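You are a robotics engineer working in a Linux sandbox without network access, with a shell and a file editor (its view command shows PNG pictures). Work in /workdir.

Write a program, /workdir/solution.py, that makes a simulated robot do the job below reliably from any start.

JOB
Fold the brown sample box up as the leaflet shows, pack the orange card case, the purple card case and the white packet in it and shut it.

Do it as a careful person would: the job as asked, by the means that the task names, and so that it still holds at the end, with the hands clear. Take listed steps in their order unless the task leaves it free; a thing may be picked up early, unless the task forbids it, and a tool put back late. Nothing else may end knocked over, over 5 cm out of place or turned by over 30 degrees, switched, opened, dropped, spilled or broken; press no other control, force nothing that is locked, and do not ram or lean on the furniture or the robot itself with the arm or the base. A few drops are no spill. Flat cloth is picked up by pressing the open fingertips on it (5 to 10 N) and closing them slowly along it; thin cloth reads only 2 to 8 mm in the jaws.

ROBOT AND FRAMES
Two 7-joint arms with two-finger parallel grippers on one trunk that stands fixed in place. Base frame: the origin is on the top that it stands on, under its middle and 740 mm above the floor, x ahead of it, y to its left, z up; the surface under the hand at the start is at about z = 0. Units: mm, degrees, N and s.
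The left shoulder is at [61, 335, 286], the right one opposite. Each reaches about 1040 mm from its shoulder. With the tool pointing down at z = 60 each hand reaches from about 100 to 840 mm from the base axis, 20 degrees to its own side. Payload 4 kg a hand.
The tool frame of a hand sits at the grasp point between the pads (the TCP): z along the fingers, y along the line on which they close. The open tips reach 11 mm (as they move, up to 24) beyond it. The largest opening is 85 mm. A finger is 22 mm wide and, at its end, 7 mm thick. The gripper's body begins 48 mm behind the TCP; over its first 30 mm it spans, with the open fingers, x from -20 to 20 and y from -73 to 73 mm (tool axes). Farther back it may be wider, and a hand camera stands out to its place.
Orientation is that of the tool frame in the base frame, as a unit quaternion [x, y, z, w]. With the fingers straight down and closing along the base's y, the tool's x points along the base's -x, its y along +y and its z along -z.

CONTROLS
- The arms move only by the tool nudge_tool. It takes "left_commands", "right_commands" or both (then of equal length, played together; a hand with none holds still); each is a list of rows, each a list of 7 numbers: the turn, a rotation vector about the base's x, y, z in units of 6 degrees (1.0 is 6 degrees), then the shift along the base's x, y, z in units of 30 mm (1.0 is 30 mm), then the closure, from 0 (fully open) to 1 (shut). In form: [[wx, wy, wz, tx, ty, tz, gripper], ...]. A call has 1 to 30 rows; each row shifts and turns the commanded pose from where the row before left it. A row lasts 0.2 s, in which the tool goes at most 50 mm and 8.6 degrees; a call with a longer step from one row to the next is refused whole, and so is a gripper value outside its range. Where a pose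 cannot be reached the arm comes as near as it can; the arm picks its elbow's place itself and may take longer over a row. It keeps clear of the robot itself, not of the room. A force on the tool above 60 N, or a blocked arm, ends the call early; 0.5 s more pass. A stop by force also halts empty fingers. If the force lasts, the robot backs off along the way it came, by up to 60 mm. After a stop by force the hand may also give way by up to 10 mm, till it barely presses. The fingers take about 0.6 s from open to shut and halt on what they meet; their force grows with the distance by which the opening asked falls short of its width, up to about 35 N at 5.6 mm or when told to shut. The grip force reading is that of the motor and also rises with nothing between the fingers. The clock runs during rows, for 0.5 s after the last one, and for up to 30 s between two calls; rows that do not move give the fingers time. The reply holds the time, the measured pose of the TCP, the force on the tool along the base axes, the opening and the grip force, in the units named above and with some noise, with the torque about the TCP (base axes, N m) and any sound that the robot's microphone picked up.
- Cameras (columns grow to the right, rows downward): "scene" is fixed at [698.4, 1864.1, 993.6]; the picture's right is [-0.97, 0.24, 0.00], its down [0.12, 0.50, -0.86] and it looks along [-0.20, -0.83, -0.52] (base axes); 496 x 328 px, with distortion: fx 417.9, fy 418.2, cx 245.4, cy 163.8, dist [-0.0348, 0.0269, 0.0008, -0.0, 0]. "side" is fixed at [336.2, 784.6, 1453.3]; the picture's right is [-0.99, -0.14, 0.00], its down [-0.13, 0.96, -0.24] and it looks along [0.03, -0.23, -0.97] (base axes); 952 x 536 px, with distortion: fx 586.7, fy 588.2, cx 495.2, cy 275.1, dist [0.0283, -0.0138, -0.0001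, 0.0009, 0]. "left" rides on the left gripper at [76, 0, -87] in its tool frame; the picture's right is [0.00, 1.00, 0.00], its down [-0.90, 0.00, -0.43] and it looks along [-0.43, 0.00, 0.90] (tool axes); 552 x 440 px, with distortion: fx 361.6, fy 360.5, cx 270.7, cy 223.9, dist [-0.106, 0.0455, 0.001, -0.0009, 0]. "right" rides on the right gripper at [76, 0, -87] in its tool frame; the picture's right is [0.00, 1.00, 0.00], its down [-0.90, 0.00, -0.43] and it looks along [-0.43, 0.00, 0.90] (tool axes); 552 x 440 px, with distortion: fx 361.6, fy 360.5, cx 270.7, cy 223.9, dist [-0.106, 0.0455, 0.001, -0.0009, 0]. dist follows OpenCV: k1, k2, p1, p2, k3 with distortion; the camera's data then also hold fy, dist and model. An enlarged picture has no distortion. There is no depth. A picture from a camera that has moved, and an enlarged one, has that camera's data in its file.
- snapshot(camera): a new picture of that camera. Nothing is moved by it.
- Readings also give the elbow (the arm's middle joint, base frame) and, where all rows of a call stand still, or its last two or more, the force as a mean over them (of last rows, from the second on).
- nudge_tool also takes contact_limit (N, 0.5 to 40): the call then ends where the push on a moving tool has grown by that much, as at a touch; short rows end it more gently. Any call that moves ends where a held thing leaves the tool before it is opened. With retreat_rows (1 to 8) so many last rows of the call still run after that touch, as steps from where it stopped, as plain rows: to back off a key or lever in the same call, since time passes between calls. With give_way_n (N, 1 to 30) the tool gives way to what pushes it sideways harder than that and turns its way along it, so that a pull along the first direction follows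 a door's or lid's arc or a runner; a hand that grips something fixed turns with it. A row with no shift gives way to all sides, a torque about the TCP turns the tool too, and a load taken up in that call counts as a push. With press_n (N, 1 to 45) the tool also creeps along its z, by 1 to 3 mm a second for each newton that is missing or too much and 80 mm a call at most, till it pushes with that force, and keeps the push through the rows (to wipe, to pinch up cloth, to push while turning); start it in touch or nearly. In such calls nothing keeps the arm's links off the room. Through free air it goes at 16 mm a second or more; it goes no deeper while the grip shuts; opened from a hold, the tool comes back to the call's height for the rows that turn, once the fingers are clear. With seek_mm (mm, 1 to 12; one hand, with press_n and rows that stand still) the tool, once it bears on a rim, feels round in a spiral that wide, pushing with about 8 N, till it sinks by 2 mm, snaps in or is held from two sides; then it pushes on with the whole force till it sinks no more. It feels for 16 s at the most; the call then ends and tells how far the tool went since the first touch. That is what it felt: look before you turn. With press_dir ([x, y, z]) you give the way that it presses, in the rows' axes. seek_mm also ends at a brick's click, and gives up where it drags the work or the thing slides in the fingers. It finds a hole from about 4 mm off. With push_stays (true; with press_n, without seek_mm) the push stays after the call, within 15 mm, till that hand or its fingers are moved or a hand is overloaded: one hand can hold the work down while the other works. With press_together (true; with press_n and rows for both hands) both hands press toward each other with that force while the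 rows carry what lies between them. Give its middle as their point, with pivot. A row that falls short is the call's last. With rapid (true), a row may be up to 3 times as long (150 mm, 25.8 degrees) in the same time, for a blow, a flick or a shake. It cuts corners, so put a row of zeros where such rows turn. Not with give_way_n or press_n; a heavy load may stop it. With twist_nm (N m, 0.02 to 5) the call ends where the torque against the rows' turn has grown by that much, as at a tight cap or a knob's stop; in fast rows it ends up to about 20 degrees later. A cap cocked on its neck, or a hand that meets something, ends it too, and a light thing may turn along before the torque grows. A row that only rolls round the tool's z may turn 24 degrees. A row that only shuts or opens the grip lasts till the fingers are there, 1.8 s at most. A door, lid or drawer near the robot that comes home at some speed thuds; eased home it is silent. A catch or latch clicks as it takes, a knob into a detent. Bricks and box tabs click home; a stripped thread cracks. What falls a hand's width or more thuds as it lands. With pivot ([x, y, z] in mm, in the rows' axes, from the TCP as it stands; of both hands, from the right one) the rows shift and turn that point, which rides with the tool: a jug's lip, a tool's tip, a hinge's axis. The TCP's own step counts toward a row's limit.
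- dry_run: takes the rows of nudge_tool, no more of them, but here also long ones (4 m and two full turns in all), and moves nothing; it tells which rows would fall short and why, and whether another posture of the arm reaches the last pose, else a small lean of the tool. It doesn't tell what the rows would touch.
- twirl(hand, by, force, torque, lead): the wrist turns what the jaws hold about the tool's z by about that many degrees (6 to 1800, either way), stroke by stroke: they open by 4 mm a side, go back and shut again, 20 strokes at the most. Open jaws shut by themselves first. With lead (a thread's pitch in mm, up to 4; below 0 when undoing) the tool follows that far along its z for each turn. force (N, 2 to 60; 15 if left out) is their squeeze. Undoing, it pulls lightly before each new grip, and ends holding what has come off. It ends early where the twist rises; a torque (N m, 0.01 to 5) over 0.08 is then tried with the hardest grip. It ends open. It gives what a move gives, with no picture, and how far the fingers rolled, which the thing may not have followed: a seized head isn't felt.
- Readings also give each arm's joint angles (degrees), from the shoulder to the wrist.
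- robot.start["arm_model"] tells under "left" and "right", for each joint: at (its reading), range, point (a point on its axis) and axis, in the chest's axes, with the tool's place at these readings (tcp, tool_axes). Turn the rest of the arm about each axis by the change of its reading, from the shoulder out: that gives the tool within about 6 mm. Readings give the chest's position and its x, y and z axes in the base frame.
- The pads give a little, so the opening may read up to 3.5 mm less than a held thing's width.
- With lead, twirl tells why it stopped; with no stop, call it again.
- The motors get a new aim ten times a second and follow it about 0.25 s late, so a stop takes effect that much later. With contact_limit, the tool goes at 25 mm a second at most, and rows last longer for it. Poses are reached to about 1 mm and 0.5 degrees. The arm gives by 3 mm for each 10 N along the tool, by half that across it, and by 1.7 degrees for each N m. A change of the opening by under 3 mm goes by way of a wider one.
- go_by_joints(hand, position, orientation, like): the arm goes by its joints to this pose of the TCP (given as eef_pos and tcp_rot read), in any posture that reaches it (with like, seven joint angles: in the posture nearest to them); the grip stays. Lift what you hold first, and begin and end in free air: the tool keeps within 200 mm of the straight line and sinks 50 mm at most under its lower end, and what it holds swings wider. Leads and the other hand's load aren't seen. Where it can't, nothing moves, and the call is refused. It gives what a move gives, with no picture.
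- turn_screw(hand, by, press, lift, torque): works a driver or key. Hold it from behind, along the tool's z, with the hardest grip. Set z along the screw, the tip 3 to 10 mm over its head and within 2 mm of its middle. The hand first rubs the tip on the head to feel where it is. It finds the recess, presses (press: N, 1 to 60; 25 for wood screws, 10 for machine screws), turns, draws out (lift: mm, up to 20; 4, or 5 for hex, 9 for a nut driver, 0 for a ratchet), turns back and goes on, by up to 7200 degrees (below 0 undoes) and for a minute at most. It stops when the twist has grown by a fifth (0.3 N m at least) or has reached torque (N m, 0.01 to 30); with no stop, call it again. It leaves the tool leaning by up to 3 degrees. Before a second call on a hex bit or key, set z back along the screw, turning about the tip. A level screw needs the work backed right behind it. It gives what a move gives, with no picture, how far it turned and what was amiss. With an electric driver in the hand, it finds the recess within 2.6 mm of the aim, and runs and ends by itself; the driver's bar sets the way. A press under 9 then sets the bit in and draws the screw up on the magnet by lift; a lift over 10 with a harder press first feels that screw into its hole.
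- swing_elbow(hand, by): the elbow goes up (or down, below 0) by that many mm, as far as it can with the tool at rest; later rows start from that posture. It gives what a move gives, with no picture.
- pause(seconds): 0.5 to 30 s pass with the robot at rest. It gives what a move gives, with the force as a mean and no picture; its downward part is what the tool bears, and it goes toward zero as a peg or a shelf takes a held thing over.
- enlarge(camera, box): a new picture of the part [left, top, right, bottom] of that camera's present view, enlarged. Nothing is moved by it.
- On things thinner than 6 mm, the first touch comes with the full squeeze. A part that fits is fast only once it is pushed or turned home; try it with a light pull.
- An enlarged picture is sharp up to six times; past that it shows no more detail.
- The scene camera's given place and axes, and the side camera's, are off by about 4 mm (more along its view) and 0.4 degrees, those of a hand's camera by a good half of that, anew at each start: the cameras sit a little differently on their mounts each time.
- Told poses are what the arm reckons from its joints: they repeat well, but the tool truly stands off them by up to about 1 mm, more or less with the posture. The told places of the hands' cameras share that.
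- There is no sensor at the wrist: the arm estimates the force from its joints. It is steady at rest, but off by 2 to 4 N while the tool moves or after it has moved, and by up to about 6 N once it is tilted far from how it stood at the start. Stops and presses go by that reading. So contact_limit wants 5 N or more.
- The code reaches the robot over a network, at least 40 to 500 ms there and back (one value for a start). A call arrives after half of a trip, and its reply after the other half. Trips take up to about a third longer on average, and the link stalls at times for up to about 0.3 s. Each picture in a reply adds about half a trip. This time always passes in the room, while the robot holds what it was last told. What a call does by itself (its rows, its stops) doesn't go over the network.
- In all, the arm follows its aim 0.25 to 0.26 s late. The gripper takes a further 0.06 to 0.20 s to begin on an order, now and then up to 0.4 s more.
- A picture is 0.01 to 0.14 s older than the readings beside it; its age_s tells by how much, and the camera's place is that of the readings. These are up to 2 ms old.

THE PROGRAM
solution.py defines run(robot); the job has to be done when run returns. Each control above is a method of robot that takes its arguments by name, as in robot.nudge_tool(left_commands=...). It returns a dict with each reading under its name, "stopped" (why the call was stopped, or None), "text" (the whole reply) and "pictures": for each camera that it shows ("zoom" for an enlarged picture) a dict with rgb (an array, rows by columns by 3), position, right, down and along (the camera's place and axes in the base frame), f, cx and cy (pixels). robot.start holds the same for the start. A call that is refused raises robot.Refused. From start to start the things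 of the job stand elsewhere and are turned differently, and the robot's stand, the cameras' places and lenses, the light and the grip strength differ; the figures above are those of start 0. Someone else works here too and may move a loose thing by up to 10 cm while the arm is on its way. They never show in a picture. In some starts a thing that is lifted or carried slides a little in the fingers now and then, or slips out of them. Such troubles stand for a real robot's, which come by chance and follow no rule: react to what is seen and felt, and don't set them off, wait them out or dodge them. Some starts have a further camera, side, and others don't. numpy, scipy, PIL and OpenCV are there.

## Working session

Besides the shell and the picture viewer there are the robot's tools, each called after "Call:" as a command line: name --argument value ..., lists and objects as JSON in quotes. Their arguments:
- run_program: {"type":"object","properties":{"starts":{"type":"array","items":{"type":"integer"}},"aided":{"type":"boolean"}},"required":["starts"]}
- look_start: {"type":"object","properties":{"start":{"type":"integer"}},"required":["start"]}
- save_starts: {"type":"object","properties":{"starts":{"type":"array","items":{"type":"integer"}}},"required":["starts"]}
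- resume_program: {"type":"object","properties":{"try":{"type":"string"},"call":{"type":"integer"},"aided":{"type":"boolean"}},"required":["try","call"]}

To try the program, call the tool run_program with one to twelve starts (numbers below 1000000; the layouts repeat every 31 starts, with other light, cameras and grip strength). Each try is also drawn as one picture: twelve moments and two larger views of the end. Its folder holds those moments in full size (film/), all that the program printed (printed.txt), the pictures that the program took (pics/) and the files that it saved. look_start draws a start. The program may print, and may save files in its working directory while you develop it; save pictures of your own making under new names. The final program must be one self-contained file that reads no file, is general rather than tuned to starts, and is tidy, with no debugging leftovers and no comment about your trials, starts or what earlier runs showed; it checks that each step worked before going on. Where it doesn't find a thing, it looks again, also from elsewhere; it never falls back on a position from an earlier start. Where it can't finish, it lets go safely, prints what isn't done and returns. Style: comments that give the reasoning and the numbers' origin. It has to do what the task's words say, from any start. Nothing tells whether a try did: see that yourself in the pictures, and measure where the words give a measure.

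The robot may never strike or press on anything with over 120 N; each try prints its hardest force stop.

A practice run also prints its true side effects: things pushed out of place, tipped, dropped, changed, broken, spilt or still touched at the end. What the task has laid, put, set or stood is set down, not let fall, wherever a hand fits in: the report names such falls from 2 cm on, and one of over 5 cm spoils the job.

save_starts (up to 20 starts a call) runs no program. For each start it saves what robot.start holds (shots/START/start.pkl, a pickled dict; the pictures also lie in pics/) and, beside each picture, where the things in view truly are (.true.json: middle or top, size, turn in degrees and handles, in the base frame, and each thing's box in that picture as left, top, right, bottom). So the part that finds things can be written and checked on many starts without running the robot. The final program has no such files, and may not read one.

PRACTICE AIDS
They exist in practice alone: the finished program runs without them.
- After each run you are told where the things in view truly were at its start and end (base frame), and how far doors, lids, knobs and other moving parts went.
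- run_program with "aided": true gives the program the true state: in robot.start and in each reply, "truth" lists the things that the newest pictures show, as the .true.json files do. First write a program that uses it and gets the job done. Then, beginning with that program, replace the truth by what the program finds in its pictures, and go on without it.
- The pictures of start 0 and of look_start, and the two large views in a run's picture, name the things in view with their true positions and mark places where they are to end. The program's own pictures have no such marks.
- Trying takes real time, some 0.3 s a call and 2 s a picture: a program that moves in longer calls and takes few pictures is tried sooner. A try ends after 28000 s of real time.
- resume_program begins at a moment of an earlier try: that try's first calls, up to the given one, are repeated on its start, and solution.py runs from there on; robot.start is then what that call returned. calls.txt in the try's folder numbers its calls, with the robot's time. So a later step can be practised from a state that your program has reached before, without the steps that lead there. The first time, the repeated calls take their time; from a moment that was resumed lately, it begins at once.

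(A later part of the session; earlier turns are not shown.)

```bash
cd /workdir; cat dev/dev.py
```

```text
# ---- development only
import builtins, os, pickle, time
def print(*a):
    with open('log.txt','a') as f: builtins.print(*a,file=f)
SH={'left side':'LS','right side':'RS','left front ear':'LFE','right front ear':'RFE','left back ear':'LBE','right back ear':'RBE','front wall':'FW','wall top':'WT','inner wall':'IW','back wall':'BW','lid':'LID','left lid wing':'LW','right lid wing':'RW','lid flap':'FL'}
LAST={}; NCALL=[0]; JOB=[None]
_call=Hands.call
def call(self,name,**k):
    if name not in('snapshot','enlarge'): save_state()
    NCALL[0]+=1
    r=_call(self,name,**k)
    for l in r['text'].splitlines():
        if name!='swing_elbow' and any(w in l for w in('sound','heard','click','thud','short','stopped','leant','out of reach')): print('   TEXT',NCALL[0],l[:200])
    return r
Hands.call=call
def plain(o):
    if isinstance(o,(Pose,Frame,Room)) or type(o).__name__ in('Item','Share'): return {'__c':type(o).__name__,**{k:plain(v) for k,v in o.__dict__.items()}}
    if isinstance(o,dict): return {k:plain(v) for k,v in o.items()}
    if isinstance(o,(list,tuple)): return type(o)(plain(v) for v in o)
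    return o
def save_state():
    j=JOB[0]
    if j is None: return
    os.makedirs('state',exist_ok=True)
    d={k:plain(v) for k,v in j.__dict__.items() if k not in('hands','eyes','itinerary')}
    pickle.dump((NCALL[0],plain(j.hands.aim),{**d,"__lead":j.hands.lead,"__clicks":j.hands.clicks}),open('state/%d.pkl'%NCALL[0],'wb'))
def begin(robot):
    j=Job(robot); JOB[0]=j
    if RESUME:
        def back(o):
            if isinstance(o,dict) and '__c' in o:
                x=object.__new__(globals()[o['__c']]); x.__dict__.update({k:back(v) for k,v in o.items() if k!='__c'}); return x
            if isinstance(o,dict): return {k:back(v) for k,v in o.items()}
            if isinstance(o,(list,tuple)): return type(o)(back(v) for v in o)
            return o
        key=min(RESUME,key=lambda k:sum(np.linalg.norm(pickle.loads(RESUME[k])[1][h]['tcp']-j.hands.aim[h].tcp) for h in HANDS)); j.key=key; print('resume',key)
        NCALL[0],aim,d=pickle.loads(RESUME[key]); d.pop('key',0); j.hands.aim=back(aim); j.hands.lead=d.pop("__lead",j.hands.lead); j.hands.clicks=d.pop("__clicks",0); j.__dict__.update(back(d))
    return j
def truth(j,cam=None):
    r=j.hands.call('snapshot',camera=cam) if cam else j.hands.reply
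    return {t['name']:t for t in r.get('truth',[])}
def true_box(j,cam=None,old=None,T=None):
    T=T or truth(j,cam); b=T.get('brown sample box')
    if not b: return old
    folds=dict(old.folds) if old else {}
    folds.update({k:T['brown sample box '+k]['now'] for k in SH if 'brown sample box '+k in T})
    B=Box(*b['centre'][:2],b['yaw'],folds); A=[[0,0]];P=[b['centre'][:2]]
    PIV={'left side':(-121.5,0),'right side':(121.5,0),'front wall':(0,-71.5),'back wall':(0,71.5)}
    for k,q in PIV.items():
        if 'brown sample box '+k in T: A.append(q); P.append(T['brown sample box '+k]['pivot'][:2])
    if len(A)>2 and b['tilt']<3:
        A=np.array(A,float);P=np.array(P,float);a=A-A.mean(0);p=P-P.mean(0)
        yaw=math.degrees(math.atan2((a[:,0]*p[:,1]-a[:,1]*p[:,0]).sum(),(a*p).sum()))
        yaw=b['yaw']+np.clip(wrap(yaw-b['yaw']),-.5,.5)
        B=Box(*(P.mean(0)-turn(yaw*Z)[:2,:2]@A.mean(0)),yaw,folds)
    B.tilt=b['tilt']
    if b['tilt']>=3 and 'brown sample box back wall' in T:
        p=T['brown sample box back wall']['pivot']; B=Box(*(np.array(p[:2])-turn(b['yaw']*Z)[:2,:2]@(0,71.5)),b['yaw'],folds); B.tilt=b['tilt']
    return B
def show(j,tag,cam=None,hands=HANDS):
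    B=true_box(j,cam); H=j.hands
    o=f"[{NCALL[0]}] {tag}"+(f" t={H.reply['clock']:.0f}" if cam else '')
    if B:
        o+=(f" box {B.origin[:2].round(1).tolist()} y{B.yaw:.1f}" if cam else f" d{j.box.local(B.origin)[:2].round(1).tolist()} {wrap(B.yaw-j.box.yaw):.1f}")+(f" TILT{B.tilt}" if B.tilt else '')+' '+' '.join(f'{SH[k]}={v:.0f}' for k,v in B.folds.items() if (abs(v)>=1.5 if cam else abs(v-LAST.get(k,0))>=.7))
        LAST.update(B.folds)
    F=j.box
    for h in hands:
        m=H.measured(h)
        o+=f" | {h[0]} {F.local(m.tip).round(1).tolist()} f{(H.force(h)@F.axes).round().astype(int).tolist()}"+(f" g{m.gap:.1f}" if m.gap>.5 else '')
    print(o); save_state()
def true_items(j,T=None):
    for k,t in (T or truth(j)).items():
        if k in SIZES and (T is None or k in j.items): j.items[k]=Item(k,*t['centre'][:2],t['yaw'],3.*(t['foot_top_z'][0]>2))
def true_start(j):
    H=j.hands; balls=np.vstack([H.shape(h) for h in HANDS]+[MAST_BALLS])
    V=[View(H.robot.start['pictures'][c],balls) for c in('scene','side') if c in H.robot.start['pictures']]
    T=find_table(V); F,q=find_leaflet(V,T); wall=max(T[:2],key=lambda e:e[:3]@F.axes[:,1])
    j.room=Room(T,[-wall[None]+(0,0,0,10),leaflet_solid(F)])
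    j.box=true_box(j); true_items(j)
def brief(B): return f"box {B.origin[:2].round(1).tolist()} y{B.yaw:.1f}"+(f" TILT{B.tilt}" if getattr(B,'tilt',0) else '')+' '+' '.join(f'{SH[k]}={v:.0f}' for k,v in B.folds.items() if k in SH and abs(v-LAST.get(k,0))>=1.5)
def true_look(j,expected=()):
    H=j.hands; pics={}; T={}; prior=plain(dict(box=j.box,items=j.items,held=j.held,expected=dict(expected)))
    balls=np.vstack([H.shape(h) for h in HANDS]+[MAST_BALLS])
    for c in('scene','side'):
        if c in H.robot.start['pictures']:
            v=View(H.robot.start['pictures'][c],[]); px=v.pixels(j.box.cloud()); m=60*v.focus[0]/np.linalg.norm(v.position-j.box.origin)
            r=H.call('enlarge',camera=c,box=[int(x) for x in(*np.maximum(px.min(0)-m,0),*np.minimum(px.max(0)+m,v.size))])
            pics[c]=r['pictures']['zoom']; T.update({t['name']:t for t in r.get('truth',[])})
    for c in HANDS:
        r=H.call('snapshot',camera=c); pics[c]=r['pictures'][c]; T.update({t['name']:t for t in r.get('truth',[])})
    B=true_box(j,None,j.box.folded(dict(expected)),T)
    was=dict(j.items); true_items(j,T)
    for k in was:
        if moved(was[k],j.items[k],0)>3: print(f'   {k} was {was[k].origin.round().tolist()} now {j.items[k].origin.round().tolist()} y{j.items[k].yaw:.0f} tilt {T[k]["tilt"]} z {T[k]["foot_top_z"]}')
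    print(f"[{NCALL[0]}] look t={H.reply['clock']:.0f} d{j.box.local(B.origin)[:2].round(1).tolist()} {wrap(B.yaw-j.box.yaw):.1f} "+brief(B)+(' held f'+str((H.force(j.held[0])@B.axes).round().astype(int).tolist()) if j.held else '')); LAST.update(B.folds)
    j.box=B
    os.makedirs('looks',exist_ok=True)
    pickle.dump(dict(pics={c:{**p,'rgb':cv2.imencode('.png',np.asarray(p['rgb'])[...,:3])[1]} for c,p in pics.items()},balls=balls,prior=prior,truth=T,box=plain(B),items=plain(j.items),
        hands={h:plain(H.measured(h)) for h in HANDS},room=plain(j.room)),open('looks/%04d.pkl'%NCALL[0],'wb'))
def talk(cls,name,fmt,after=None):
    f=getattr(cls,name)
    def g(j,*a,**k):
        t=time.process_time()
        if fmt: print(f'[{NCALL[0]}] '+fmt(j,*a,**k))
        r=f(j,*a,**k)
        if after: print(f'[{NCALL[0]}] '+after(j,r,*a,**k)+f' cpu {time.process_time()-t:.0f}')
        return r
    setattr(cls,name,g)
def r1(v): return np.round(v).astype(int).tolist()
talk(Job,'prepare',lambda j,u:f'== {u.name}',lambda j,p,u:f'   plan {p.score:.0f} worker {p.worker} cam {bearing(p.legs[0][0].axes[:,0]):.0f} hold {r1(p.hold.tip)} z{np.round(p.hold.axes[:,2],2).tolist()}')
talk(Job,'back_off',lambda j,h:f'   BACK OFF {h} {j.hands.reply["stopped"]} at {r1(j.box.local(j.hands.measured(h).tip))} f{r1(j.hands.force(h)@j.box.axes)}')
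talk(Job,'slide',lambda j,s:f'-- slide to {r1(s.target.origin[:2])} y{s.target.yaw:.0f} by {s.hand} at {r1(s.grip.tip)}')
talk(Job,'bring',lambda j,p,*a:f'-- carry {p.item.name} by {p.hand} s{p.score:.0f} from {r1(p.item.origin)} to {r1(p.target.origin)} y{p.target.yaw:.0f} z{np.round(p.grip.axes[:,2],2).tolist()}')
talk(Job,'make_way',lambda j,h,*a:f'   make way {h}')
def trace(j,hand,way,n=2,start=0,end=None,cam='side'):
    H=j.hands; show(j,'ready',cam); way=[p.placed(j.box) for p in way][:end]
    if start: H.follow(hand,way[:start]); show(j,str(start),hands=[hand])
    for i in range(start,len(way),n):
        r=H.follow(hand,way[i:i+n]); p=way[i:i+n][-1]
        show(j,f"{i+n} aim {j.box.local(p.tip).round(1).tolist()} p{r1(p.push@j.box.axes)} lead {np.linalg.norm(H.lead[hand]):.0f} {(r or '')[:60]}",hands=[hand])
        if r: return r
def watchdog(limit):
    import threading,sys,traceback
    me=threading.get_ident()
    def bark():
        print('WATCHDOG',''.join(traceback.format_stack(sys._current_frames()[me])[-4:])); os._exit(3)
    t=threading.Timer(limit,bark); t.daemon=True; t.start()
def run(robot):
    import traceback
    watchdog(globals().get('LIMIT',900))
    try: main(robot)
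    except Exception: print(traceback.format_exc()[-900:])
def quick_look(j,expected=()):
    H=j.hands; T=truth(j)
    if not all('brown sample box '+k in T for k in expected) or 'brown sample box' not in T or any(k not in T for k in j.items):
        for c in('side','scene'):
            T={**T,**truth(j,c)}
            if 'brown sample box' in T and all('brown sample box '+k in T for k in expected): break
    B=true_box(j,None,j.box.folded(dict(expected)),T); true_items(j,T)
    if expected or moved(B,j.box)>3: print(f"[{NCALL[0]}] look t={H.reply['clock']:.0f} d{j.box.local(B.origin)[:2].round(1).tolist()} {wrap(B.yaw-j.box.yaw):.1f} "+brief(B)); LAST.update(B.folds)
    j.box=B
def fold_now(j,name): return truth(j).get('brown sample box '+name,{}).get('now',float('nan'))
```

Call:
run_program --starts '[0,1,6,25,7,14,3,12,16,13]' --aided true

```text
start 0: the program ran to its end; ended at 739 s after 599 calls; force stops 2, the hardest at 65 N; side effects: none; picture: runs/078_start0/film.png
truly, at the start (base frame, mm): brown sample box middle [246.0, 448.0, 2.0], turned -115.0 degrees; orange card case middle [462.0, 703.0, 9.0], turned 139.0 degrees; brown sample box inside top [247.0, 447.0, 3.0], turned -115.0 degrees; purple card case middle [647.0, 402.0, 9.0], turned -30.0 degrees; white packet middle [598.0, 247.0, 10.0], turned -86.0 degrees; leaflet middle [349.0, -71.0, 133.0], turned -148.0 degrees; brown sample box left lid wing middle [471.0, 492.0, 2.0], turned to 0.0 degrees (shut 90.0, open 0.0); brown sample box lid middle [412.0, 371.0, 2.0], turned to -0.0 degrees (shut 90.0, open 0.0); brown sample box left back ear middle [391.0, 540.0, 2.0], turned to 0.0 degrees (shut 90.0, open 0.0); brown sample box back wall middle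 [331.0, 409.0, 2.0], turned to -0.0 degrees (shut 90.0, open 0.0); brown sample box lid flap middle [489.0, 336.0, 2.0], turned to 0.0 degrees (shut 90.0, open 0.0); brown sample box left side middle [306.0, 579.0, 2.0], turned to 0.0 degrees (shut 90.0, open 0.0); brown sample box right lid wing middle [358.0, 248.0, 2.0], turned to 0.0 degrees (shut 90.0, open 0.0); brown sample box right back ear middle [270.0, 278.0, 2.0], turned to 0.0 degrees (shut 90.0, open 0.0); brown sample box left front ear middle [218.0, 619.0, 2.0], turned to -0.0 degrees (shut 90.0, open 0.0); brown sample box front wall middle [160.0, 488.0, 2.0], turned to -0.0 degrees (shut 90.0, open 0.0)
truly, at the end (base frame, mm): brown sample box middle [334.0, 351.0, 2.0], turned 137.0 degrees; orange card case middle [381.0, 308.0, 12.0], turned -42.0 degrees; brown sample box inside top [333.0, 350.0, 3.0], turned 137.0 degrees; purple card case middle [288.0, 393.0, 12.0], turned 137.0 degrees; white packet middle [331.0, 347.0, 13.0], turned 138.0 degrees; brown sample box lid flap middle [208.0, 213.0, 138.0], turned to 54.1 degrees (shut 90.0, open 0.0); brown sample box lid middle [230.0, 237.0, 67.0], turned to 39.3 degrees (shut 90.0, open 0.0); brown sample box wall top middle [381.0, 401.0, 47.0], turned to 85.9 degrees (shut 90.0, open 0.0); brown sample box inner wall middle [378.0, 399.0, 25.0], turned to 93.2 degrees (shut 90.0, open 0.0); brown sample box front wall middle [383.0, 404.0, 24.0], turned to 89.4 degrees (shut 90.0, open 0.0); brown sample box right lid wing middle [151.0, 326.0, 79.0], turned to 85.2 degrees (shut 90.0, open 0.0); brown sample box left lid wing middle [326.0, 166.0, 79.0], turned to 86.2 degrees (shut 90.0, open 0.0); brown sample box back wall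 middle [271.0, 282.0, 7.0], turned to 14.9 degrees (shut 90.0, open 0.0); brown sample box right front ear middle [312.0, 464.0, 24.0], turned to 89.6 degrees (shut 90.0, open 0.0); brown sample box left front ear middle [449.0, 338.0, 25.0], turned to 89.6 degrees (shut 90.0, open 0.0); brown sample box right back ear middle [216.0, 364.0, 24.0], turned to 84.4 degrees (shut 90.0, open 0.0)
truly, parts that move: brown sample box left lid wing turns from 90 (shut) to 0 (open) degrees: 0 at the start, 0 to 87.8 on the way, 86.2 at the end; brown sample box lid turns from 90 (shut) to 0 (open) degrees: -0 at the start, -0.2 to 80.7 on the way, 39.3 at the end; brown sample box left back ear turns from 90 (shut) to 0 (open) degrees: 0 at the start, -32.8 to 137.9 on the way, 83.7 at the end; brown sample box back wall turns from 90 (shut) to 0 (open) degrees: -0 at the start, -0.6 to 40.4 on the way, 14.9 at the end; brown sample box lid flap turns from 90 (shut) to 0 (open) degrees: 0 at the start, 0 to 64.2 on the way, 54.1 at the end; brown sample box left side turns from 90 (shut) to 0 (open) degrees: 0 at the start, 0 to 147.8 on the way, 89.1 at the end; brown sample box right lid wing turns from 90 (shut) to 0 (open) degrees: 0 at the start, 0 to 86.6 on the way, 85.2 at the end; brown sample box right back ear turns from 90 (shut) to 0 (open) degrees: 0 at the start, -48.6 to 111.6 on the way, 84.4 at the end

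start 1: the program ran to its end; ended at 630 s after 550 calls; force stops 0; side effects: none; picture: runs/078_start1/film.png
truly, at the start (base frame, mm): brown sample box middle [267.0, 384.0, 2.0], turned -139.0 degrees; orange card case middle [437.0, 593.0, 9.0], turned -5.0 degrees; brown sample box inside top [268.0, 382.0, 3.0], turned -139.0 degrees; purple card case middle [682.0, 416.0, 9.0], turned 92.0 degrees; white packet middle [540.0, 437.0, 10.0], turned 100.0 degrees; leaflet middle [518.0, 50.0, 133.0], turned -133.0 degrees; brown sample box right lid wing middle [289.0, 155.0, 2.0], turned to 0.0 degrees (shut 90.0, open 0.0); brown sample box lid flap middle [444.0, 183.0, 2.0], turned to 0.0 degrees (shut 90.0, open 0.0); brown sample box lid middle [388.0, 246.0, 2.0], turned to -0.0 degrees (shut 90.0, open 0.0); brown sample box left front ear middle [311.0, 551.0, 2.0], turned to -0.0 degrees (shut 90.0, open 0.0); brown sample box right back ear middle [220.0, 218.0, 2.0], turned to 0.0 degrees (shut 90.0, open 0.0); brown sample box left side middle [375.0, 479.0, 2.0], turned to 0.0 degrees (shut 90.0, open 0.0); brown sample box back wall middle [329.0, 313.0, 2.0], turned to -0.0 degrees (shut 90.0, open 0.0); brown sample box left back ear middle [436.0, 409.0, 2.0], turned to 0.0 degrees (shut 90.0, open 0.0); brown sample box left lid wing middle [490.0, 333.0, 2.0], turned to 0.0 degrees (shut 90.0, open 0.0); brown sample box right side middle [158.0, 288.0, 2.0], turned to 0.0 degrees (shut 90.0, open 0.0)
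truly, at the end (base frame, mm): brown sample box middle [334.0, 381.0, 2.0], turned 152.0 degrees; orange card case middle [389.0, 350.0, 12.0], turned 153.0 degrees; brown sample box inside top [333.0, 379.0, 3.0], turned 152.0 degrees; purple card case middle [277.0, 408.0, 12.0], turned -27.0 degrees; white packet middle [330.0, 375.0, 13.0], turned 153.0 degrees; brown sample box wall top middle [365.0, 441.0, 47.0], turned to 86.5 degrees (shut 90.0, open 0.0); brown sample box lid flap middle [362.0, 435.0, 28.0], turned to 85.1 degrees (shut 90.0, open 0.0); brown sample box inner wall middle [364.0, 439.0, 25.0], turned to 94.1 degrees (shut 90.0, open 0.0); brown sample box front wall middle [367.0, 444.0, 24.0], turned to 89.4 degrees (shut 90.0, open 0.0); brown sample box lid middle [330.0, 374.0, 46.0], turned to 92.9 degrees (shut 90.0, open 0.0); brown sample box back wall middle [300.0, 316.0, 24.0], turned to 87.1 degrees (shut 90.0, open 0.0); brown sample box right front ear middle [283.0, 485.0, 24.0], turned to 89.6 degrees (shut 90.0, open 0.0); brown sample box left front ear middle [448.0, 398.0, 24.0], turned to 89.6 degrees (shut 90.0, open 0.0); brown sample box left back ear middle [387.0, 275.0, 24.0], turned to 89.4 degrees (shut 90.0, open 0.0); brown sample box right back ear middle [216.0, 365.0, 24.0], turned to 89.3 degrees (shut 90.0, open 0.0); brown sample box right lid wing middle [227.0, 431.0, 29.0], turned to 87.8 degrees (shut 90.0, open 0.0)
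truly, parts that move: brown sample box right lid wing turns from 90 (shut) to 0 (open) degrees: 0 at the start, 0 to 88 on the way, 87.8 at the end; brown sample box lid flap turns from 90 (shut) to 0 (open) degrees: 0 at the start, 0 to 98.4 on the way, 85.1 at the end; brown sample box lid turns from 90 (shut) to 0 (open) degrees: -0 at the start, -0.2 to 92.9 on the way, 92.9 at the end; brown sample box left front ear turns from 90 (shut) to 0 (open) degrees: -0 at the start, -34.1 to 142.9 on the way, 89.6 at the end; brown sample box right back ear turns from 90 (shut) to 0 (open) degrees: 0 at the start, -34.3 to 147.5 on the way, 89.3 at the end; brown sample box left side turns from 90 (shut) to 0 (open) degrees: 0 at the start, 0 to 146.4 on the way, 89 at the end; brown sample box back wall turns from 90 (shut) to 0 (open) degrees: -0 at the start, -0.4 to 90.6 on the way, 87.1 at the end; brown sample box left back ear turns from 90 (shut) to 0 (open) degrees: 0 at the start, -34.1 to 137.2 on the way, 89.4 at the end

start 6: the program ran to its end; ended at 673 s after 544 calls; force stops 1, the hardest at 66 N; side effects: none; picture: runs/078_start6/film.png
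truly, at the start (base frame, mm): brown sample box middle [264.0, 451.0, 2.0], turned -153.0 degrees; orange card case middle [592.0, 567.0, 9.0], turned 63.0 degrees; brown sample box inside top [264.0, 450.0, 3.0], turned -153.0 degrees; purple card case middle [768.0, 249.0, 9.0], turned 47.0 degrees; white packet middle [628.0, 430.0, 10.0], turned -18.0 degrees; leaflet middle [433.0, -26.0, 133.0], turned -135.0 degrees; brown sample box left front ear middle [347.0, 604.0, 2.0], turned to -0.0 degrees (shut 90.0, open 0.0); brown sample box left side middle [392.0, 518.0, 2.0], turned to 0.0 degrees (shut 90.0, open 0.0); brown sample box left back ear middle [435.0, 435.0, 2.0], turned to 0.0 degrees (shut 90.0, open 0.0); brown sample box lid flap middle [387.0, 214.0, 2.0], turned to 0.0 degrees (shut 90.0, open 0.0); brown sample box front wall middle [220.0, 535.0, 2.0], turned to -0.0 degrees (shut 90.0, open 0.0); brown sample box wall top middle [208.0, 558.0, 2.0], turned to -0.0 degrees (shut 90.0, open 0.0); brown sample box inner wall middle [197.0, 580.0, 2.0], turned to -0.0 degrees (shut 90.0, open 0.0); brown sample box left lid wing middle [468.0, 348.0, 2.0], turned to 0.0 degrees (shut 90.0, open 0.0); brown sample box back wall middle [307.0, 368.0, 2.0], turned to -0.0 degrees (shut 90.0, open 0.0); brown sample box right lid wing middle [231.0, 224.0, 2.0], turned to 0.0 degrees (shut 90.0, open 0.0)
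truly, at the end (base frame, mm): brown sample box middle [329.0, 335.0, 2.0], turned 142.0 degrees; orange card case middle [379.0, 297.0, 12.0], turned -38.0 degrees; brown sample box inside top [328.0, 334.0, 3.0], turned 142.0 degrees; purple card case middle [280.0, 374.0, 12.0], turned -38.0 degrees; white packet middle [327.0, 332.0, 13.0], turned 141.0 degrees; brown sample box lid flap middle [215.0, 190.0, 137.0], turned to 56.8 degrees (shut 90.0, open 0.0); brown sample box lid middle [234.0, 214.0, 66.0], turned to 42.5 degrees (shut 90.0, open 0.0); brown sample box wall top middle [371.0, 389.0, 47.0], turned to 86.3 degrees (shut 90.0, open 0.0); brown sample box inner wall middle [369.0, 386.0, 25.0], turned to 92.8 degrees (shut 90.0, open 0.0); brown sample box front wall middle [373.0, 391.0, 24.0], turned to 89.4 degrees (shut 90.0, open 0.0); brown sample box left lid wing middle [334.0, 151.0, 78.0], turned to 87.8 degrees (shut 90.0, open 0.0); brown sample box right lid wing middle [149.0, 296.0, 78.0], turned to 88.0 degrees (shut 90.0, open 0.0); brown sample box back wall middle [271.0, 261.0, 6.0], turned to 12.6 degrees (shut 90.0, open 0.0); brown sample box left front ear middle [445.0, 331.0, 24.0], turned to 89.6 degrees (shut 90.0, open 0.0); brown sample box right front ear middle [298.0, 446.0, 25.0], turned to 89.6 degrees (shut 90.0, open 0.0); brown sample box right back ear middle [208.0, 338.0, 24.0], turned to 79.4 degrees (shut 90.0, open 0.0)
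truly, parts that move: brown sample box left front ear turns from 90 (shut) to 0 (open) degrees: -0 at the start, -33.8 to 145.1 on the way, 89.6 at the end; brown sample box left side turns from 90 (shut) to 0 (open) degrees: 0 at the start, 0 to 128.8 on the way, 89.3 at the end; brown sample box left back ear turns from 90 (shut) to 0 (open) degrees: 0 at the start, -33.9 to 149.7 on the way, 84.2 at the end; brown sample box lid flap turns from 90 (shut) to 0 (open) degrees: 0 at the start, 0 to 75.6 on the way, 56.8 at the end; brown sample box front wall turns from 90 (shut) to 0 (open) degrees: -0 at the start, -0 to 90.6 on the way, 89.4 at the end; brown sample box wall top turns from 90 (shut) to 0 (open) degrees: -0 at the start, -0 to 87.4 on the way, 86.3 at the end; brown sample box inner wall turns from 90 (shut) to 0 (open) degrees: -0 at the start, -0 to 106.3 on the way, 92.8 at the end; brown sample box left lid wing turns from 90 (shut) to 0 (open) degrees: 0 at the start, 0 to 88.1 on the way, 87.8 at the end

start 25: the program ran to its end; ended at 838 s after 606 calls; force stops 1, the hardest at 63 N; side effects: none; picture: runs/078_start25/film.png
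truly, at the start (base frame, mm): brown sample box middle [281.0, 428.0, 2.0], turned -152.0 degrees; orange card case middle [521.0, 689.0, 9.0], turned -35.0 degrees; brown sample box inside top [282.0, 427.0, 3.0], turned -152.0 degrees; purple card case middle [520.0, 530.0, 9.0], turned 105.0 degrees; white packet middle [614.0, 587.0, 10.0], turned 68.0 degrees; leaflet middle [444.0, -26.0, 133.0], turned -139.0 degrees; brown sample box left side middle [408.0, 497.0, 2.0], turned to 0.0 degrees (shut 90.0, open 0.0); brown sample box left back ear middle [452.0, 414.0, 2.0], turned to 0.0 degrees (shut 90.0, open 0.0); brown sample box left front ear middle [362.0, 582.0, 2.0], turned to -0.0 degrees (shut 90.0, open 0.0); brown sample box back wall middle [326.0, 345.0, 2.0], turned to -0.0 degrees (shut 90.0, open 0.0); brown sample box left lid wing middle [487.0, 328.0, 2.0], turned to 0.0 degrees (shut 90.0, open 0.0); brown sample box front wall middle [237.0, 512.0, 2.0], turned to -0.0 degrees (shut 90.0, open 0.0); brown sample box wall top middle [224.0, 534.0, 2.0], turned to -0.0 degrees (shut 90.0, open 0.0); brown sample box lid flap middle [408.0, 192.0, 2.0], turned to 0.0 degrees (shut 90.0, open 0.0); brown sample box inner wall middle [213.0, 557.0, 2.0], turned to -0.0 degrees (shut 90.0, open 0.0); brown sample box lid middle [368.0, 267.0, 2.0], turned to -0.0 degrees (shut 90.0, open 0.0)
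truly, at the end (base frame, mm): brown sample box middle [339.0, 356.0, 2.0], turned 137.0 degrees; orange card case middle [393.0, 322.0, 12.0], turned 137.0 degrees; brown sample box inside top [338.0, 355.0, 3.0], turned 137.0 degrees; purple card case middle [304.0, 407.0, 12.0], turned -43.0 degrees; white packet middle [336.0, 352.0, 13.0], turned 137.0 degrees; brown sample box lid flap middle [278.0, 292.0, 153.0], turned to 53.5 degrees (shut 90.0, open 0.0); brown sample box lid middle [263.0, 276.0, 77.0], turned to 83.3 degrees (shut 90.0, open 0.0); brown sample box wall top middle [386.0, 406.0, 47.0], turned to 84.0 degrees (shut 90.0, open 0.0); brown sample box inner wall middle [383.0, 403.0, 25.0], turned to 95.1 degrees (shut 90.0, open 0.0); brown sample box front wall middle [388.0, 408.0, 24.0], turned to 89.4 degrees (shut 90.0, open 0.0); brown sample box left lid wing middle [360.0, 208.0, 78.0], turned to 88.2 degrees (shut 90.0, open 0.0); brown sample box left front ear middle [454.0, 342.0, 25.0], turned to 89.6 degrees (shut 90.0, open 0.0); brown sample box right lid wing middle [190.0, 370.0, 78.0], turned to 88.2 degrees (shut 90.0, open 0.0); brown sample box right front ear middle [318.0, 470.0, 25.0], turned to 89.6 degrees (shut 90.0, open 0.0); brown sample box back wall middle [274.0, 288.0, 6.0], turned to 11.7 degrees (shut 90.0, open 0.0); brown sample box left back ear middle [359.0, 237.0, 24.0], turned to 79.7 degrees (shut 90.0, open 0.0)
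truly, parts that move: brown sample box left side turns from 90 (shut) to 0 (open) degrees: 0 at the start, 0 to 146.9 on the way, 88.9 at the end; brown sample box left back ear turns from 90 (shut) to 0 (open) degrees: 0 at the start, -28.9 to 125.1 on the way, 79.7 at the end; brown sample box left front ear turns from 90 (shut) to 0 (open) degrees: -0 at the start, -28.2 to 113.8 on the way, 89.6 at the end; brown sample box back wall turns from 90 (shut) to 0 (open) degrees: -0 at the start, -0.5 to 38.4 on the way, 11.7 at the end; brown sample box left lid wing turns from 90 (shut) to 0 (open) degrees: 0 at the start, 0 to 155.8 on the way, 88.2 at the end; brown sample box front wall turns from 90 (shut) to 0 (open) degrees: -0 at the start, -0 to 90.6 on the way, 89.4 at the end; brown sample box wall top turns from 90 (shut) to 0 (open) degrees: -0 at the start, -0 to 87.3 on the way, 84 at the end; brown sample box lid flap turns from 90 (shut) to 0 (open) degrees: 0 at the start, 0 to 71.7 on the way, 53.5 at the end

start 7: the program ran to its end; ended at 853 s after 602 calls; force stops 2, the hardest at 74 N; side effects: none; picture: runs/078_start7/film.png
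truly, at the start (base frame, mm): brown sample box middle [259.0, -411.0, 2.0], turned -54.0 degrees; orange card case middle [107.0, -51.0, 9.0], turned -44.0 degrees; brown sample box inside top [261.0, -410.0, 3.0], turned -54.0 degrees; purple card case middle [166.0, -138.0, 9.0], turned -13.0 degrees; white packet middle [299.0, 54.0, 10.0], turned -118.0 degrees; brown sample box right back ear middle [420.0, -472.0, 2.0], turned to 0.0 degrees (shut 90.0, open 0.0); brown sample box right side middle [344.0, -528.0, 2.0], turned to 0.0 degrees (shut 90.0, open 0.0); brown sample box right lid wing middle [489.0, -410.0, 2.0], turned to 0.0 degrees (shut 90.0, open 0.0); brown sample box left lid wing middle [331.0, -193.0, 2.0], turned to 0.0 degrees (shut 90.0, open 0.0); brown sample box right front ear middle [266.0, -584.0, 2.0], turned to -0.0 degrees (shut 90.0, open 0.0); brown sample box back wall middle [336.0, -356.0, 2.0], turned to -0.0 degrees (shut 90.0, open 0.0); brown sample box left back ear middle [250.0, -239.0, 2.0], turned to 0.0 degrees (shut 90.0, open 0.0); brown sample box lid flap middle [476.0, -253.0, 2.0], turned to 0.0 degrees (shut 90.0, open 0.0); brown sample box lid middle [408.0, -303.0, 2.0], turned to -0.0 degrees (shut 90.0, open 0.0); brown sample box front wall middle [183.0, -466.0, 2.0], turned to -0.0 degrees (shut 90.0, open 0.0); leaflet middle [720.0, -263.0, 133.0], turned -55.0 degrees
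truly, at the end (base frame, mm): brown sample box middle [350.0, -149.0, 2.0], turned 77.0 degrees; orange card case middle [335.0, -210.0, 12.0], turned -102.0 degrees; brown sample box inside top [348.0, -148.0, 3.0], turned 77.0 degrees; purple card case middle [364.0, -87.0, 12.0], turned 77.0 degrees; white packet middle [344.0, -148.0, 13.0], turned -103.0 degrees; brown sample box lid flap middle [170.0, -107.0, 139.0], turned to 53.4 degrees (shut 90.0, open 0.0); brown sample box lid middle [201.0, -114.0, 67.0], turned to 42.7 degrees (shut 90.0, open 0.0); brown sample box wall top middle [417.0, -164.0, 47.0], turned to 86.1 degrees (shut 90.0, open 0.0); brown sample box inner wall middle [413.0, -163.0, 25.0], turned to 93.0 degrees (shut 90.0, open 0.0); brown sample box front wall middle [420.0, -165.0, 24.0], turned to 89.4 degrees (shut 90.0, open 0.0); brown sample box right lid wing middle [240.0, -2.0, 78.0], turned to 87.7 degrees (shut 90.0, open 0.0); brown sample box left lid wing middle [186.0, -231.0, 78.0], turned to 87.9 degrees (shut 90.0, open 0.0); brown sample box back wall middle [259.0, -127.0, 7.0], turned to 12.9 degrees (shut 90.0, open 0.0); brown sample box left front ear middle [396.0, -255.0, 24.0], turned to 89.6 degrees (shut 90.0, open 0.0); brown sample box right front ear middle [438.0, -73.0, 25.0], turned to 89.6 degrees (shut 90.0, open 0.0); brown sample box left back ear middle [258.0, -226.0, 24.0], turned to 80.2 degrees (shut 90.0, open 0.0)
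truly, parts that move: brown sample box right back ear turns from 90 (shut) to 0 (open) degrees: 0 at the start, -33.2 to 148.6 on the way, 83 at the end; brown sample box right side turns from 90 (shut) to 0 (open) degrees: 0 at the start, 0 to 147.9 on the way, 89 at the end; brown sample box right lid wing turns from 90 (shut) to 0 (open) degrees: 0 at the start, 0 to 88 on the way, 87.7 at the end; brown sample box left lid wing turns from 90 (shut) to 0 (open) degrees: 0 at the start, 0 to 87.9 on the way, 87.9 at the end; brown sample box right front ear turns from 90 (shut) to 0 (open) degrees: -0 at the start, -33.1 to 143 on the way, 89.6 at the end; brown sample box back wall turns from 90 (shut) to 0 (open) degrees: -0 at the start, -0.2 to 27 on the way, 12.9 at the end; brown sample box left back ear turns from 90 (shut) to 0 (open) degrees: 0 at the start, -36.1 to 138.1 on the way, 80.2 at the end; brown sample box lid flap turns from 90 (shut) to 0 (open) degrees: 0 at the start, 0 to 61 on the way, 53.4 at the end

start 14: the program ran to its end; ended at 809 s after 538 calls; force stops 2, the hardest at 65 N; side effects: none; picture: runs/078_start14/film.png
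truly, at the start (base frame, mm): brown sample box middle [295.0, -395.0, 2.0], turned -49.0 degrees; orange card case middle [70.0, -191.0, 9.0], turned 7.0 degrees; brown sample box inside top [296.0, -394.0, 3.0], turned -49.0 degrees; purple card case middle [130.0, 12.0, 9.0], turned -136.0 degrees; white packet middle [213.0, -93.0, 10.0], turned -116.0 degrees; brown sample box left lid wing middle [346.0, -172.0, 2.0], turned to 0.0 degrees (shut 90.0, open 0.0); brown sample box right front ear middle [317.0, -568.0, 2.0], turned to -0.0 degrees (shut 90.0, open 0.0); brown sample box right side middle [390.0, -504.0, 2.0], turned to 0.0 degrees (shut 90.0, open 0.0); brown sample box right back ear middle [460.0, -442.0, 2.0], turned to 0.0 degrees (shut 90.0, open 0.0); brown sample box left back ear middle [270.0, -226.0, 2.0], turned to 0.0 degrees (shut 90.0, open 0.0); brown sample box lid flap middle [496.0, -219.0, 2.0], turned to 0.0 degrees (shut 90.0, open 0.0); leaflet middle [660.0, -163.0, 133.0], turned -45.0 degrees; brown sample box lid middle [432.0, -274.0, 2.0], turned to -0.0 degrees (shut 90.0, open 0.0); brown sample box front wall middle [224.0, -458.0, 2.0], turned to -0.0 degrees (shut 90.0, open 0.0); brown sample box wall top middle [204.0, -475.0, 2.0], turned to -0.0 degrees (shut 90.0, open 0.0); brown sample box inner wall middle [185.0, -491.0, 2.0], turned to -0.0 degrees (shut 90.0, open 0.0)
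truly, at the end (base frame, mm): brown sample box middle [346.0, -310.0, 2.0], turned 43.0 degrees; orange card case middle [392.0, -266.0, 12.0], turned -138.0 degrees; brown sample box inside top [345.0, -309.0, 3.0], turned 43.0 degrees; purple card case middle [300.0, -354.0, 12.0], turned 43.0 degrees; white packet middle [342.0, -306.0, 13.0], turned -137.0 degrees; brown sample box wall top middle [392.0, -361.0, 47.0], turned to 83.6 degrees (shut 90.0, open 0.0); brown sample box lid flap middle [225.0, -179.0, 141.0], turned to 54.4 degrees (shut 90.0, open 0.0); brown sample box inner wall middle [390.0, -358.0, 25.0], turned to 95.4 degrees (shut 90.0, open 0.0); brown sample box front wall middle [394.0, -363.0, 24.0], turned to 89.4 degrees (shut 90.0, open 0.0); brown sample box lid middle [244.0, -200.0, 68.0], turned to 45.6 degrees (shut 90.0, open 0.0); brown sample box left front ear middle [323.0, -424.0, 25.0], turned to 89.6 degrees (shut 90.0, open 0.0); brown sample box right front ear middle [461.0, -298.0, 25.0], turned to 89.6 degrees (shut 90.0, open 0.0); brown sample box right lid wing middle [339.0, -129.0, 79.0], turned to 87.5 degrees (shut 90.0, open 0.0); brown sample box left lid wing middle [166.0, -289.0, 79.0], turned to 88.0 degrees (shut 90.0, open 0.0); brown sample box left side middle [256.0, -393.0, 24.0], turned to 89.0 degrees (shut 90.0, open 0.0); brown sample box right side middle [435.0, -228.0, 24.0], turned to 89.0 degrees (shut 90.0, open 0.0)
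truly, parts that move: brown sample box left lid wing turns from 90 (shut) to 0 (open) degrees: 0 at the start, 0 to 88 on the way, 88 at the end; brown sample box right front ear turns from 90 (shut) to 0 (open) degrees: -0 at the start, -33.2 to 142.6 on the way, 89.6 at the end; brown sample box right side turns from 90 (shut) to 0 (open) degrees: 0 at the start, 0 to 147.7 on the way, 89 at the end; brown sample box right back ear turns from 90 (shut) to 0 (open) degrees: 0 at the start, -33.3 to 151.7 on the way, 83.9 at the end; brown sample box left back ear turns from 90 (shut) to 0 (open) degrees: 0 at the start, -37.6 to 136.2 on the way, 79.2 at the end; brown sample box lid flap turns from 90 (shut) to 0 (open) degrees: 0 at the start, 0 to 59.4 on the way, 54.4 at the end; brown sample box lid turns from 90 (shut) to 0 (open) degrees: -0 at the start, -0.2 to 90.2 on the way, 45.6 at the end; brown sample box front wall turns from 90 (shut) to 0 (open) degrees: -0 at the start, -0 to 90.6 on the way, 89.4 at the end

start 3: the program ran to its end; ended at 652 s after 500 calls; force stops 0; side effects: none; picture: runs/078_start3/film.png
truly, at the start (base frame, mm): brown sample box middle [197.0, -139.0, 2.0], turned 168.0 degrees; orange card case middle [466.0, -113.0, 9.0], turned 131.0 degrees; brown sample box inside top [197.0, -141.0, 3.0], turned 168.0 degrees; purple card case middle [458.0, -284.0, 9.0], turned -84.0 degrees; white packet middle [272.0, -491.0, 10.0], turned 158.0 degrees; brown sample box left front ear middle [358.0, -74.0, 2.0], turned to -0.0 degrees (shut 90.0, open 0.0); brown sample box left side middle [339.0, -169.0, 2.0], turned to 0.0 degrees (shut 90.0, open 0.0); brown sample box left lid wing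 middle [290.0, -349.0, 2.0], turned to 0.0 degrees (shut 90.0, open 0.0); brown sample box inner wall middle [228.0, 3.0, 2.0], turned to -0.0 degrees (shut 90.0, open 0.0); brown sample box wall top middle [222.0, -21.0, 2.0], turned to -0.0 degrees (shut 90.0, open 0.0)
truly, at the end (base frame, mm): brown sample box middle [227.0, 9.0, 2.0], turned -127.0 degrees; orange card case middle [267.0, 57.0, 12.0], turned -128.0 degrees; brown sample box inside top [228.0, 8.0, 3.0], turned -127.0 degrees; purple card case middle [190.0, -42.0, 12.0], turned 53.0 degrees; white packet middle [232.0, 4.0, 13.0], turned -128.0 degrees; brown sample box wall top middle [173.0, 50.0, 47.0], turned to 87.1 degrees (shut 90.0, open 0.0); brown sample box lid flap middle [179.0, 46.0, 28.0], turned to 85.8 degrees (shut 90.0, open 0.0); brown sample box inner wall middle [175.0, 48.0, 25.0], turned to 92.8 degrees (shut 90.0, open 0.0); brown sample box front wall middle [170.0, 52.0, 24.0], turned to 89.4 degrees (shut 90.0, open 0.0); brown sample box lid middle [233.0, 4.0, 46.0], turned to 92.8 degrees (shut 90.0, open 0.0); brown sample box back wall middle [285.0, -35.0, 24.0], turned to 87.1 degrees (shut 90.0, open 0.0); brown sample box left front ear middle [229.0, 124.0, 24.0], turned to 89.6 degrees (shut 90.0, open 0.0); brown sample box right front ear middle [116.0, -24.0, 24.0], turned to 89.6 degrees (shut 90.0, open 0.0); brown sample box left back ear middle [340.0, 44.0, 24.0], turned to 89.3 degrees (shut 90.0, open 0.0); brown sample box right back ear middle [223.0, -109.0, 24.0], turned to 89.3 degrees (shut 90.0, open 0.0); brown sample box left lid wing middle [301.0, 99.0, 30.0], turned to 90.3 degrees (shut 90.0, open 0.0)
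truly, parts that move: brown sample box left front ear turns from 90 (shut) to 0 (open) degrees: -0 at the start, -32.6 to 143.7 on the way, 89.6 at the end; brown sample box left side turns from 90 (shut) to 0 (open) degrees: 0 at the start, 0 to 147.4 on the way, 89.6 at the end; brown sample box left lid wing turns from 90 (shut) to 0 (open) degrees: 0 at the start, 0 to 172 on the way, 90.3 at the end; brown sample box inner wall turns from 90 (shut) to 0 (open) degrees: -0 at the start, -0 to 107.2 on the way, 92.8 at the end; brown sample box wall top turns from 90 (shut) to 0 (open) degrees: -0 at the start, -0 to 87.1 on the way, 87.1 at the end; brown sample box front wall turns from 90 (shut) to 0 (open) degrees: -0 at the start, -0.2 to 90.5 on the way, 89.4 at the end; brown sample box back wall turns from 90 (shut) to 0 (open) degrees: -0 at the start, -0.6 to 90.6 on the way, 87.1 at the end; brown sample box left back ear turns from 90 (shut) to 0 (open) degrees: 0 at the start, -32.6 to 148.1 on the way, 89.3 at the end

start 12: the program ran to its end; ended at 780 s after 622 calls; force stops 2, the hardest at 65 N; side effects: none; picture: runs/078_start12/film.png
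truly, at the start (base frame, mm): brown sample box middle [131.0, 122.0, 2.0], turned 124.0 degrees; orange card case middle [273.0, -137.0, 9.0], turned -88.0 degrees; brown sample box inside top [130.0, 121.0, 3.0], turned 124.0 degrees; purple card case middle [234.0, -395.0, 9.0], turned -13.0 degrees; white packet middle [32.0, -211.0, 10.0], turned -155.0 degrees; brown sample box left front ear middle [292.0, 56.0, 2.0], turned to -0.0 degrees (shut 90.0, open 0.0); brown sample box left side middle [212.0, 2.0, 2.0], turned to 0.0 degrees (shut 90.0, open 0.0); brown sample box inner wall middle [252.0, 203.0, 2.0], turned to -0.0 degrees (shut 90.0, open 0.0); brown sample box wall top middle [231.0, 189.0, 2.0], turned to -0.0 degrees (shut 90.0, open 0.0); brown sample box front wall middle [210.0, 175.0, 2.0], turned to -0.0 degrees (shut 90.0, open 0.0); brown sample box left back ear middle [134.0, -49.0, 2.0], turned to 0.0 degrees (shut 90.0, open 0.0)
truly, at the end (base frame, mm): brown sample box middle [225.0, -20.0, 2.0], turned -132.0 degrees; orange card case middle [260.0, 35.0, 12.0], turned 52.0 degrees; brown sample box inside top [226.0, -21.0, 3.0], turned -132.0 degrees; purple card case middle [175.0, -59.0, 12.0], turned 45.0 degrees; white packet middle [229.0, -23.0, 13.0], turned -132.0 degrees; brown sample box lid flap middle [366.0, -147.0, 134.0], turned to 53.3 degrees (shut 90.0, open 0.0); brown sample box lid middle [340.0, -124.0, 63.0], turned to 43.7 degrees (shut 90.0, open 0.0); brown sample box wall top middle [174.0, 26.0, 47.0], turned to 86.2 degrees (shut 90.0, open 0.0); brown sample box inner wall middle [177.0, 23.0, 25.0], turned to 92.8 degrees (shut 90.0, open 0.0); brown sample box front wall middle [172.0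, 28.0, 24.0], turned to 89.4 degrees (shut 90.0, open 0.0); brown sample box right lid wing middle [253.0, -204.0, 75.0], turned to 87.7 degrees (shut 90.0, open 0.0); brown sample box left lid wing middle [410.0, -29.0, 75.0], turned to 88.5 degrees (shut 90.0, open 0.0); brown sample box back wall middle [295.0, -83.0, 5.0], turned to 9.9 degrees (shut 90.0, open 0.0); brown sample box right front ear middle [112.0, -44.0, 25.0], turned to 89.6 degrees (shut 90.0, open 0.0); brown sample box left front ear middle [237.0, 95.0, 25.0], turned to 89.6 degrees (shut 90.0, open 0.0); brown sample box right back ear middle [213.0, -140.0, 24.0], turned to 83.5 degrees (shut 90.0, open 0.0)
truly, parts that move: brown sample box left front ear turns from 90 (shut) to 0 (open) degrees: -0 at the start, -32.2 to 144.8 on the way, 89.6 at the end; brown sample box left side turns from 90 (shut) to 0 (open) degrees: 0 at the start, 0 to 147.1 on the way, 89 at the end; brown sample box inner wall turns from 90 (shut) to 0 (open) degrees: -0 at the start, -0 to 106.3 on the way, 92.8 at the end; brown sample box wall top turns from 90 (shut) to 0 (open) degrees: -0 at the start, -0 to 86.7 on the way, 86.2 at the end; brown sample box front wall turns from 90 (shut) to 0 (open) degrees: -0 at the start, -0 to 90.6 on the way, 89.4 at the end; brown sample box left back ear turns from 90 (shut) to 0 (open) degrees: 0 at the start, -32.3 to 137.4 on the way, 79.7 at the end; brown sample box left lid wing turns from 90 (shut) to 0 (open) degrees: 0 at the start, 0 to 89.4 on the way, 88.5 at the end; brown sample box back wall turns from 90 (shut) to 0 (open) degrees: -0 at the start, -0.8 to 9.9 on the way, 9.9 at the end

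start 16: the program ran to its end; ended at 619 s after 421 calls; force stops 0; side effects: none; picture: runs/078_start16/film.png
truly, at the start (base frame, mm): brown sample box middle [139.0, 144.0, 2.0], turned 128.0 degrees; orange card case middle [284.0, -243.0, 9.0], turned -74.0 degrees; brown sample box inside top [138.0, 143.0, 3.0], turned 128.0 degrees; purple card case middle [246.0, -93.0, 9.0], turned -128.0 degrees; white packet middle [103.0, -167.0, 10.0], turned 76.0 degrees; brown sample box left front ear middle [304.0, 90.0, 2.0], turned to -0.0 degrees (shut 90.0, open 0.0); brown sample box left side middle [228.0, 30.0, 2.0], turned to 0.0 degrees (shut 90.0, open 0.0); brown sample box inner wall middle [254.0, 234.0, 2.0], turned to -0.0 degrees (shut 90.0, open 0.0); brown sample box wall top middle [234.0, 218.0, 2.0], turned to -0.0 degrees (shut 90.0, open 0.0); brown sample box front wall middle [213.0, 202.0, 2.0], turned to -0.0 degrees (shut 90.0, open 0.0); brown sample box left back ear middle [154.0, -27.0, 2.0], turned to 0.0 degrees (shut 90.0, open 0.0)
truly, at the end (base frame, mm): brown sample box middle [502.0, -216.0, 2.0], turned 48.0 degrees; orange card case middle [543.0, -168.0, 12.0], turned 48.0 degrees; brown sample box inside top [501.0, -215.0, 3.0], turned 48.0 degrees; purple card case middle [460.0, -262.0, 12.0], turned 48.0 degrees; white packet middle [498.0, -212.0, 13.0], turned 48.0 degrees; brown sample box wall top middle [553.0, -262.0, 47.0], turned to 82.3 degrees (shut 90.0, open 0.0); brown sample box inner wall middle [550.0, -260.0, 25.0], turned to 96.7 degrees (shut 90.0, open 0.0); brown sample box front wall middle [555.0, -265.0, 24.0], turned to 89.4 degrees (shut 90.0, open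 0.0); brown sample box right back ear middle [513.0, -96.0, 24.0], turned to 80.0 degrees (shut 90.0, open 0.0); brown sample box back wall middle [432.0, -153.0, 4.0], turned to 7.1 degrees (shut 90.0, open 0.0); brown sample box right front ear middle [615.0, -193.0, 24.0], turned to 89.6 degrees (shut 90.0, open 0.0); brown sample box right side middle [584.0, -126.0, 24.0], turned to 89.8 degrees (shut 90.0, open 0.0); brown sample box left back ear middle [383.0, -239.0, 24.0], turned to 79.3 degrees (shut 90.0, open 0.0); brown sample box left front ear middle [490.0, -332.0, 25.0], turned to 89.6 degrees (shut 90.0, open 0.0); brown sample box left side middle [420.0, -307.0, 24.0], turned to 88.8 degrees (shut 90.0, open 0.0); brown sample box lid middle [367.0, -94.0, 16.0], turned to 0.3 degrees (shut 90.0, open 0.0)
truly, parts that move: brown sample box left front ear turns from 90 (shut) to 0 (open) degrees: -0 at the start, -32.9 to 144.2 on the way, 89.6 at the end; brown sample box left side turns from 90 (shut) to 0 (open) degrees: 0 at the start, 0 to 147.9 on the way, 88.8 at the end; brown sample box inner wall turns from 90 (shut) to 0 (open) degrees: -0 at the start, -0 to 103.3 on the way, 96.7 at the end; brown sample box wall top turns from 90 (shut) to 0 (open) degrees: -0 at the start, -0 to 87.9 on the way, 82.3 at the end; brown sample box front wall turns from 90 (shut) to 0 (open) degrees: -0 at the start, -0 to 89.6 on the way, 89.4 at the end; brown sample box left back ear turns from 90 (shut) to 0 (open) degrees: 0 at the start, -33 to 134.2 on the way, 79.3 at the end; brown sample box right side turns from 90 (shut) to 0 (open) degrees: 0 at the start, 0 to 146.5 on the way, 89.8 at the end; brown sample box right front ear turns from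 90 (shut) to 0 (open) degrees: -0 at the start, -26.1 to 113.5 on the way, 89.6 at the end

start 13: the program ran to its end; ended at 657 s after 424 calls; force stops 0; side effects: none; picture: runs/078_start13/film.png
truly, at the start (base frame, mm): brown sample box middle [274.0, -120.0, 2.0], turned 156.0 degrees; orange card case middle [515.0, -406.0, 9.0], turned 158.0 degrees; brown sample box inside top [273.0, -121.0, 3.0], turned 156.0 degrees; purple card case middle [398.0, -512.0, 9.0], turned 135.0 degrees; white packet middle [194.0, -367.0, 13.0], turned -66.0 degrees; brown sample box inner wall middle [334.0, 13.0, 2.0], turned to -0.0 degrees (shut 90.0, open 0.0); brown sample box wall top middle [323.0, -10.0, 2.0], turned to -0.0 degrees (shut 90.0, open 0.0); brown sample box front wall middle [313.0, -34.0, 2.0], turned to -0.0 degrees (shut 90.0, open 0.0); brown sample box left front ear middle [445.0, -91.0, 2.0], turned to 0.0 degrees (shut 90.0, open 0.0); brown sample box left side middle [405.0, -179.0, 2.0], turned to 0.0 degrees (shut 90.0, open 0.0); brown sample box left lid wing middle [319.0, -345.0, 2.0], turned to 0.0 degrees (shut 90.0, open 0.0); brown sample box right front ear middle [183.0, 28.0, 2.0], turned to -0.0 degrees (shut 90.0, open 0.0); brown sample box right side middle [143.0, -60.0, 2.0], turned to 0.0 degrees (shut 90.0, open 0.0); brown sample box left back ear middle [366.0, -264.0, 2.0], turned to 0.0 degrees (shut 90.0, open 0.0); brown sample box back wall middle [235.0, -206.0, 2.0], turned to -0.0 degrees (shut 90.0, open 0.0); brown sample box lid flap middle [163.0, -364.0, 2.0], turned to -0.0 degrees (shut 90.0, open 0.0)
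truly, at the end (base frame, mm): brown sample box middle [496.0, -223.0, 2.0], turned 43.0 degrees; orange card case middle [540.0, -177.0, 12.0], turned 43.0 degrees; brown sample box inside top [495.0, -221.0, 3.0], turned 43.0 degrees; purple card case middle [448.0, -264.0, 12.0], turned 43.0 degrees; white packet middle [492.0, -218.0, 13.0], turned 43.0 degrees; brown sample box wall top middle [543.0, -273.0, 47.0], turned to 82.0 degrees (shut 90.0, open 0.0); brown sample box inner wall middle [540.0, -270.0, 25.0], turned to 97.0 degrees (shut 90.0, open 0.0); brown sample box front wall middle [545.0, -275.0, 24.0], turned to 89.4 degrees (shut 90.0, open 0.0); brown sample box right back ear middle [518.0, -105.0, 24.0], turned to 82.6 degrees (shut 90.0, open 0.0); brown sample box back wall middle [432.0, -154.0, 5.0], turned to 8.5 degrees (shut 90.0, open 0.0); brown sample box right front ear middle [611.0, -210.0, 24.0], turned to 89.6 degrees (shut 90.0, open 0.0); brown sample box right side middle [585.0, -140.0, 24.0], turned to 90.0 degrees (shut 90.0, open 0.0); brown sample box left back ear middle [376.0, -235.0, 24.0], turned to 79.5 degrees (shut 90.0, open 0.0); brown sample box left front ear middle [475.0, -336.0, 25.0], turned to 89.6 degrees (shut 90.0, open 0.0); brown sample box left side middle [407.0, -306.0, 24.0], turned to 88.8 degrees (shut 90.0, open 0.0); brown sample box lid middle [372.0, -89.0, 18.0], turned to -0.0 degrees (shut 90.0, open 0.0)
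truly, parts that move: brown sample box inner wall turns from 90 (shut) to 0 (open) degrees: -0 at the start, -0 to 104.1 on the way, 97 at the end; brown sample box wall top turns from 90 (shut) to 0 (open) degrees: -0 at the start, -0 to 88.2 on the way, 82 at the end; brown sample box front wall turns from 90 (shut) to 0 (open) degrees: -0 at the start, -0.9 to 89.6 on the way, 89.4 at the end; brown sample box left front ear turns from 90 (shut) to 0 (open) degrees: 0 at the start, -28.2 to 89.9 on the way, 89.6 at the end; brown sample box left side turns from 90 (shut) to 0 (open) degrees: 0 at the start, 0 to 146.8 on the way, 88.8 at the end; brown sample box left lid wing turns from 90 (shut) to 0 (open) degrees: 0 at the start, 0 to 88.2 on the way, 88.1 at the end; brown sample box right front ear turns from 90 (shut) to 0 (open) degrees: -0 at the start, -32.7 to 140.6 on the way, 89.6 at the end; brown sample box right side turns from 90 (shut) to 0 (open) degrees: 0 at the start, 0 to 146.7 on the way, 90 at the end
```

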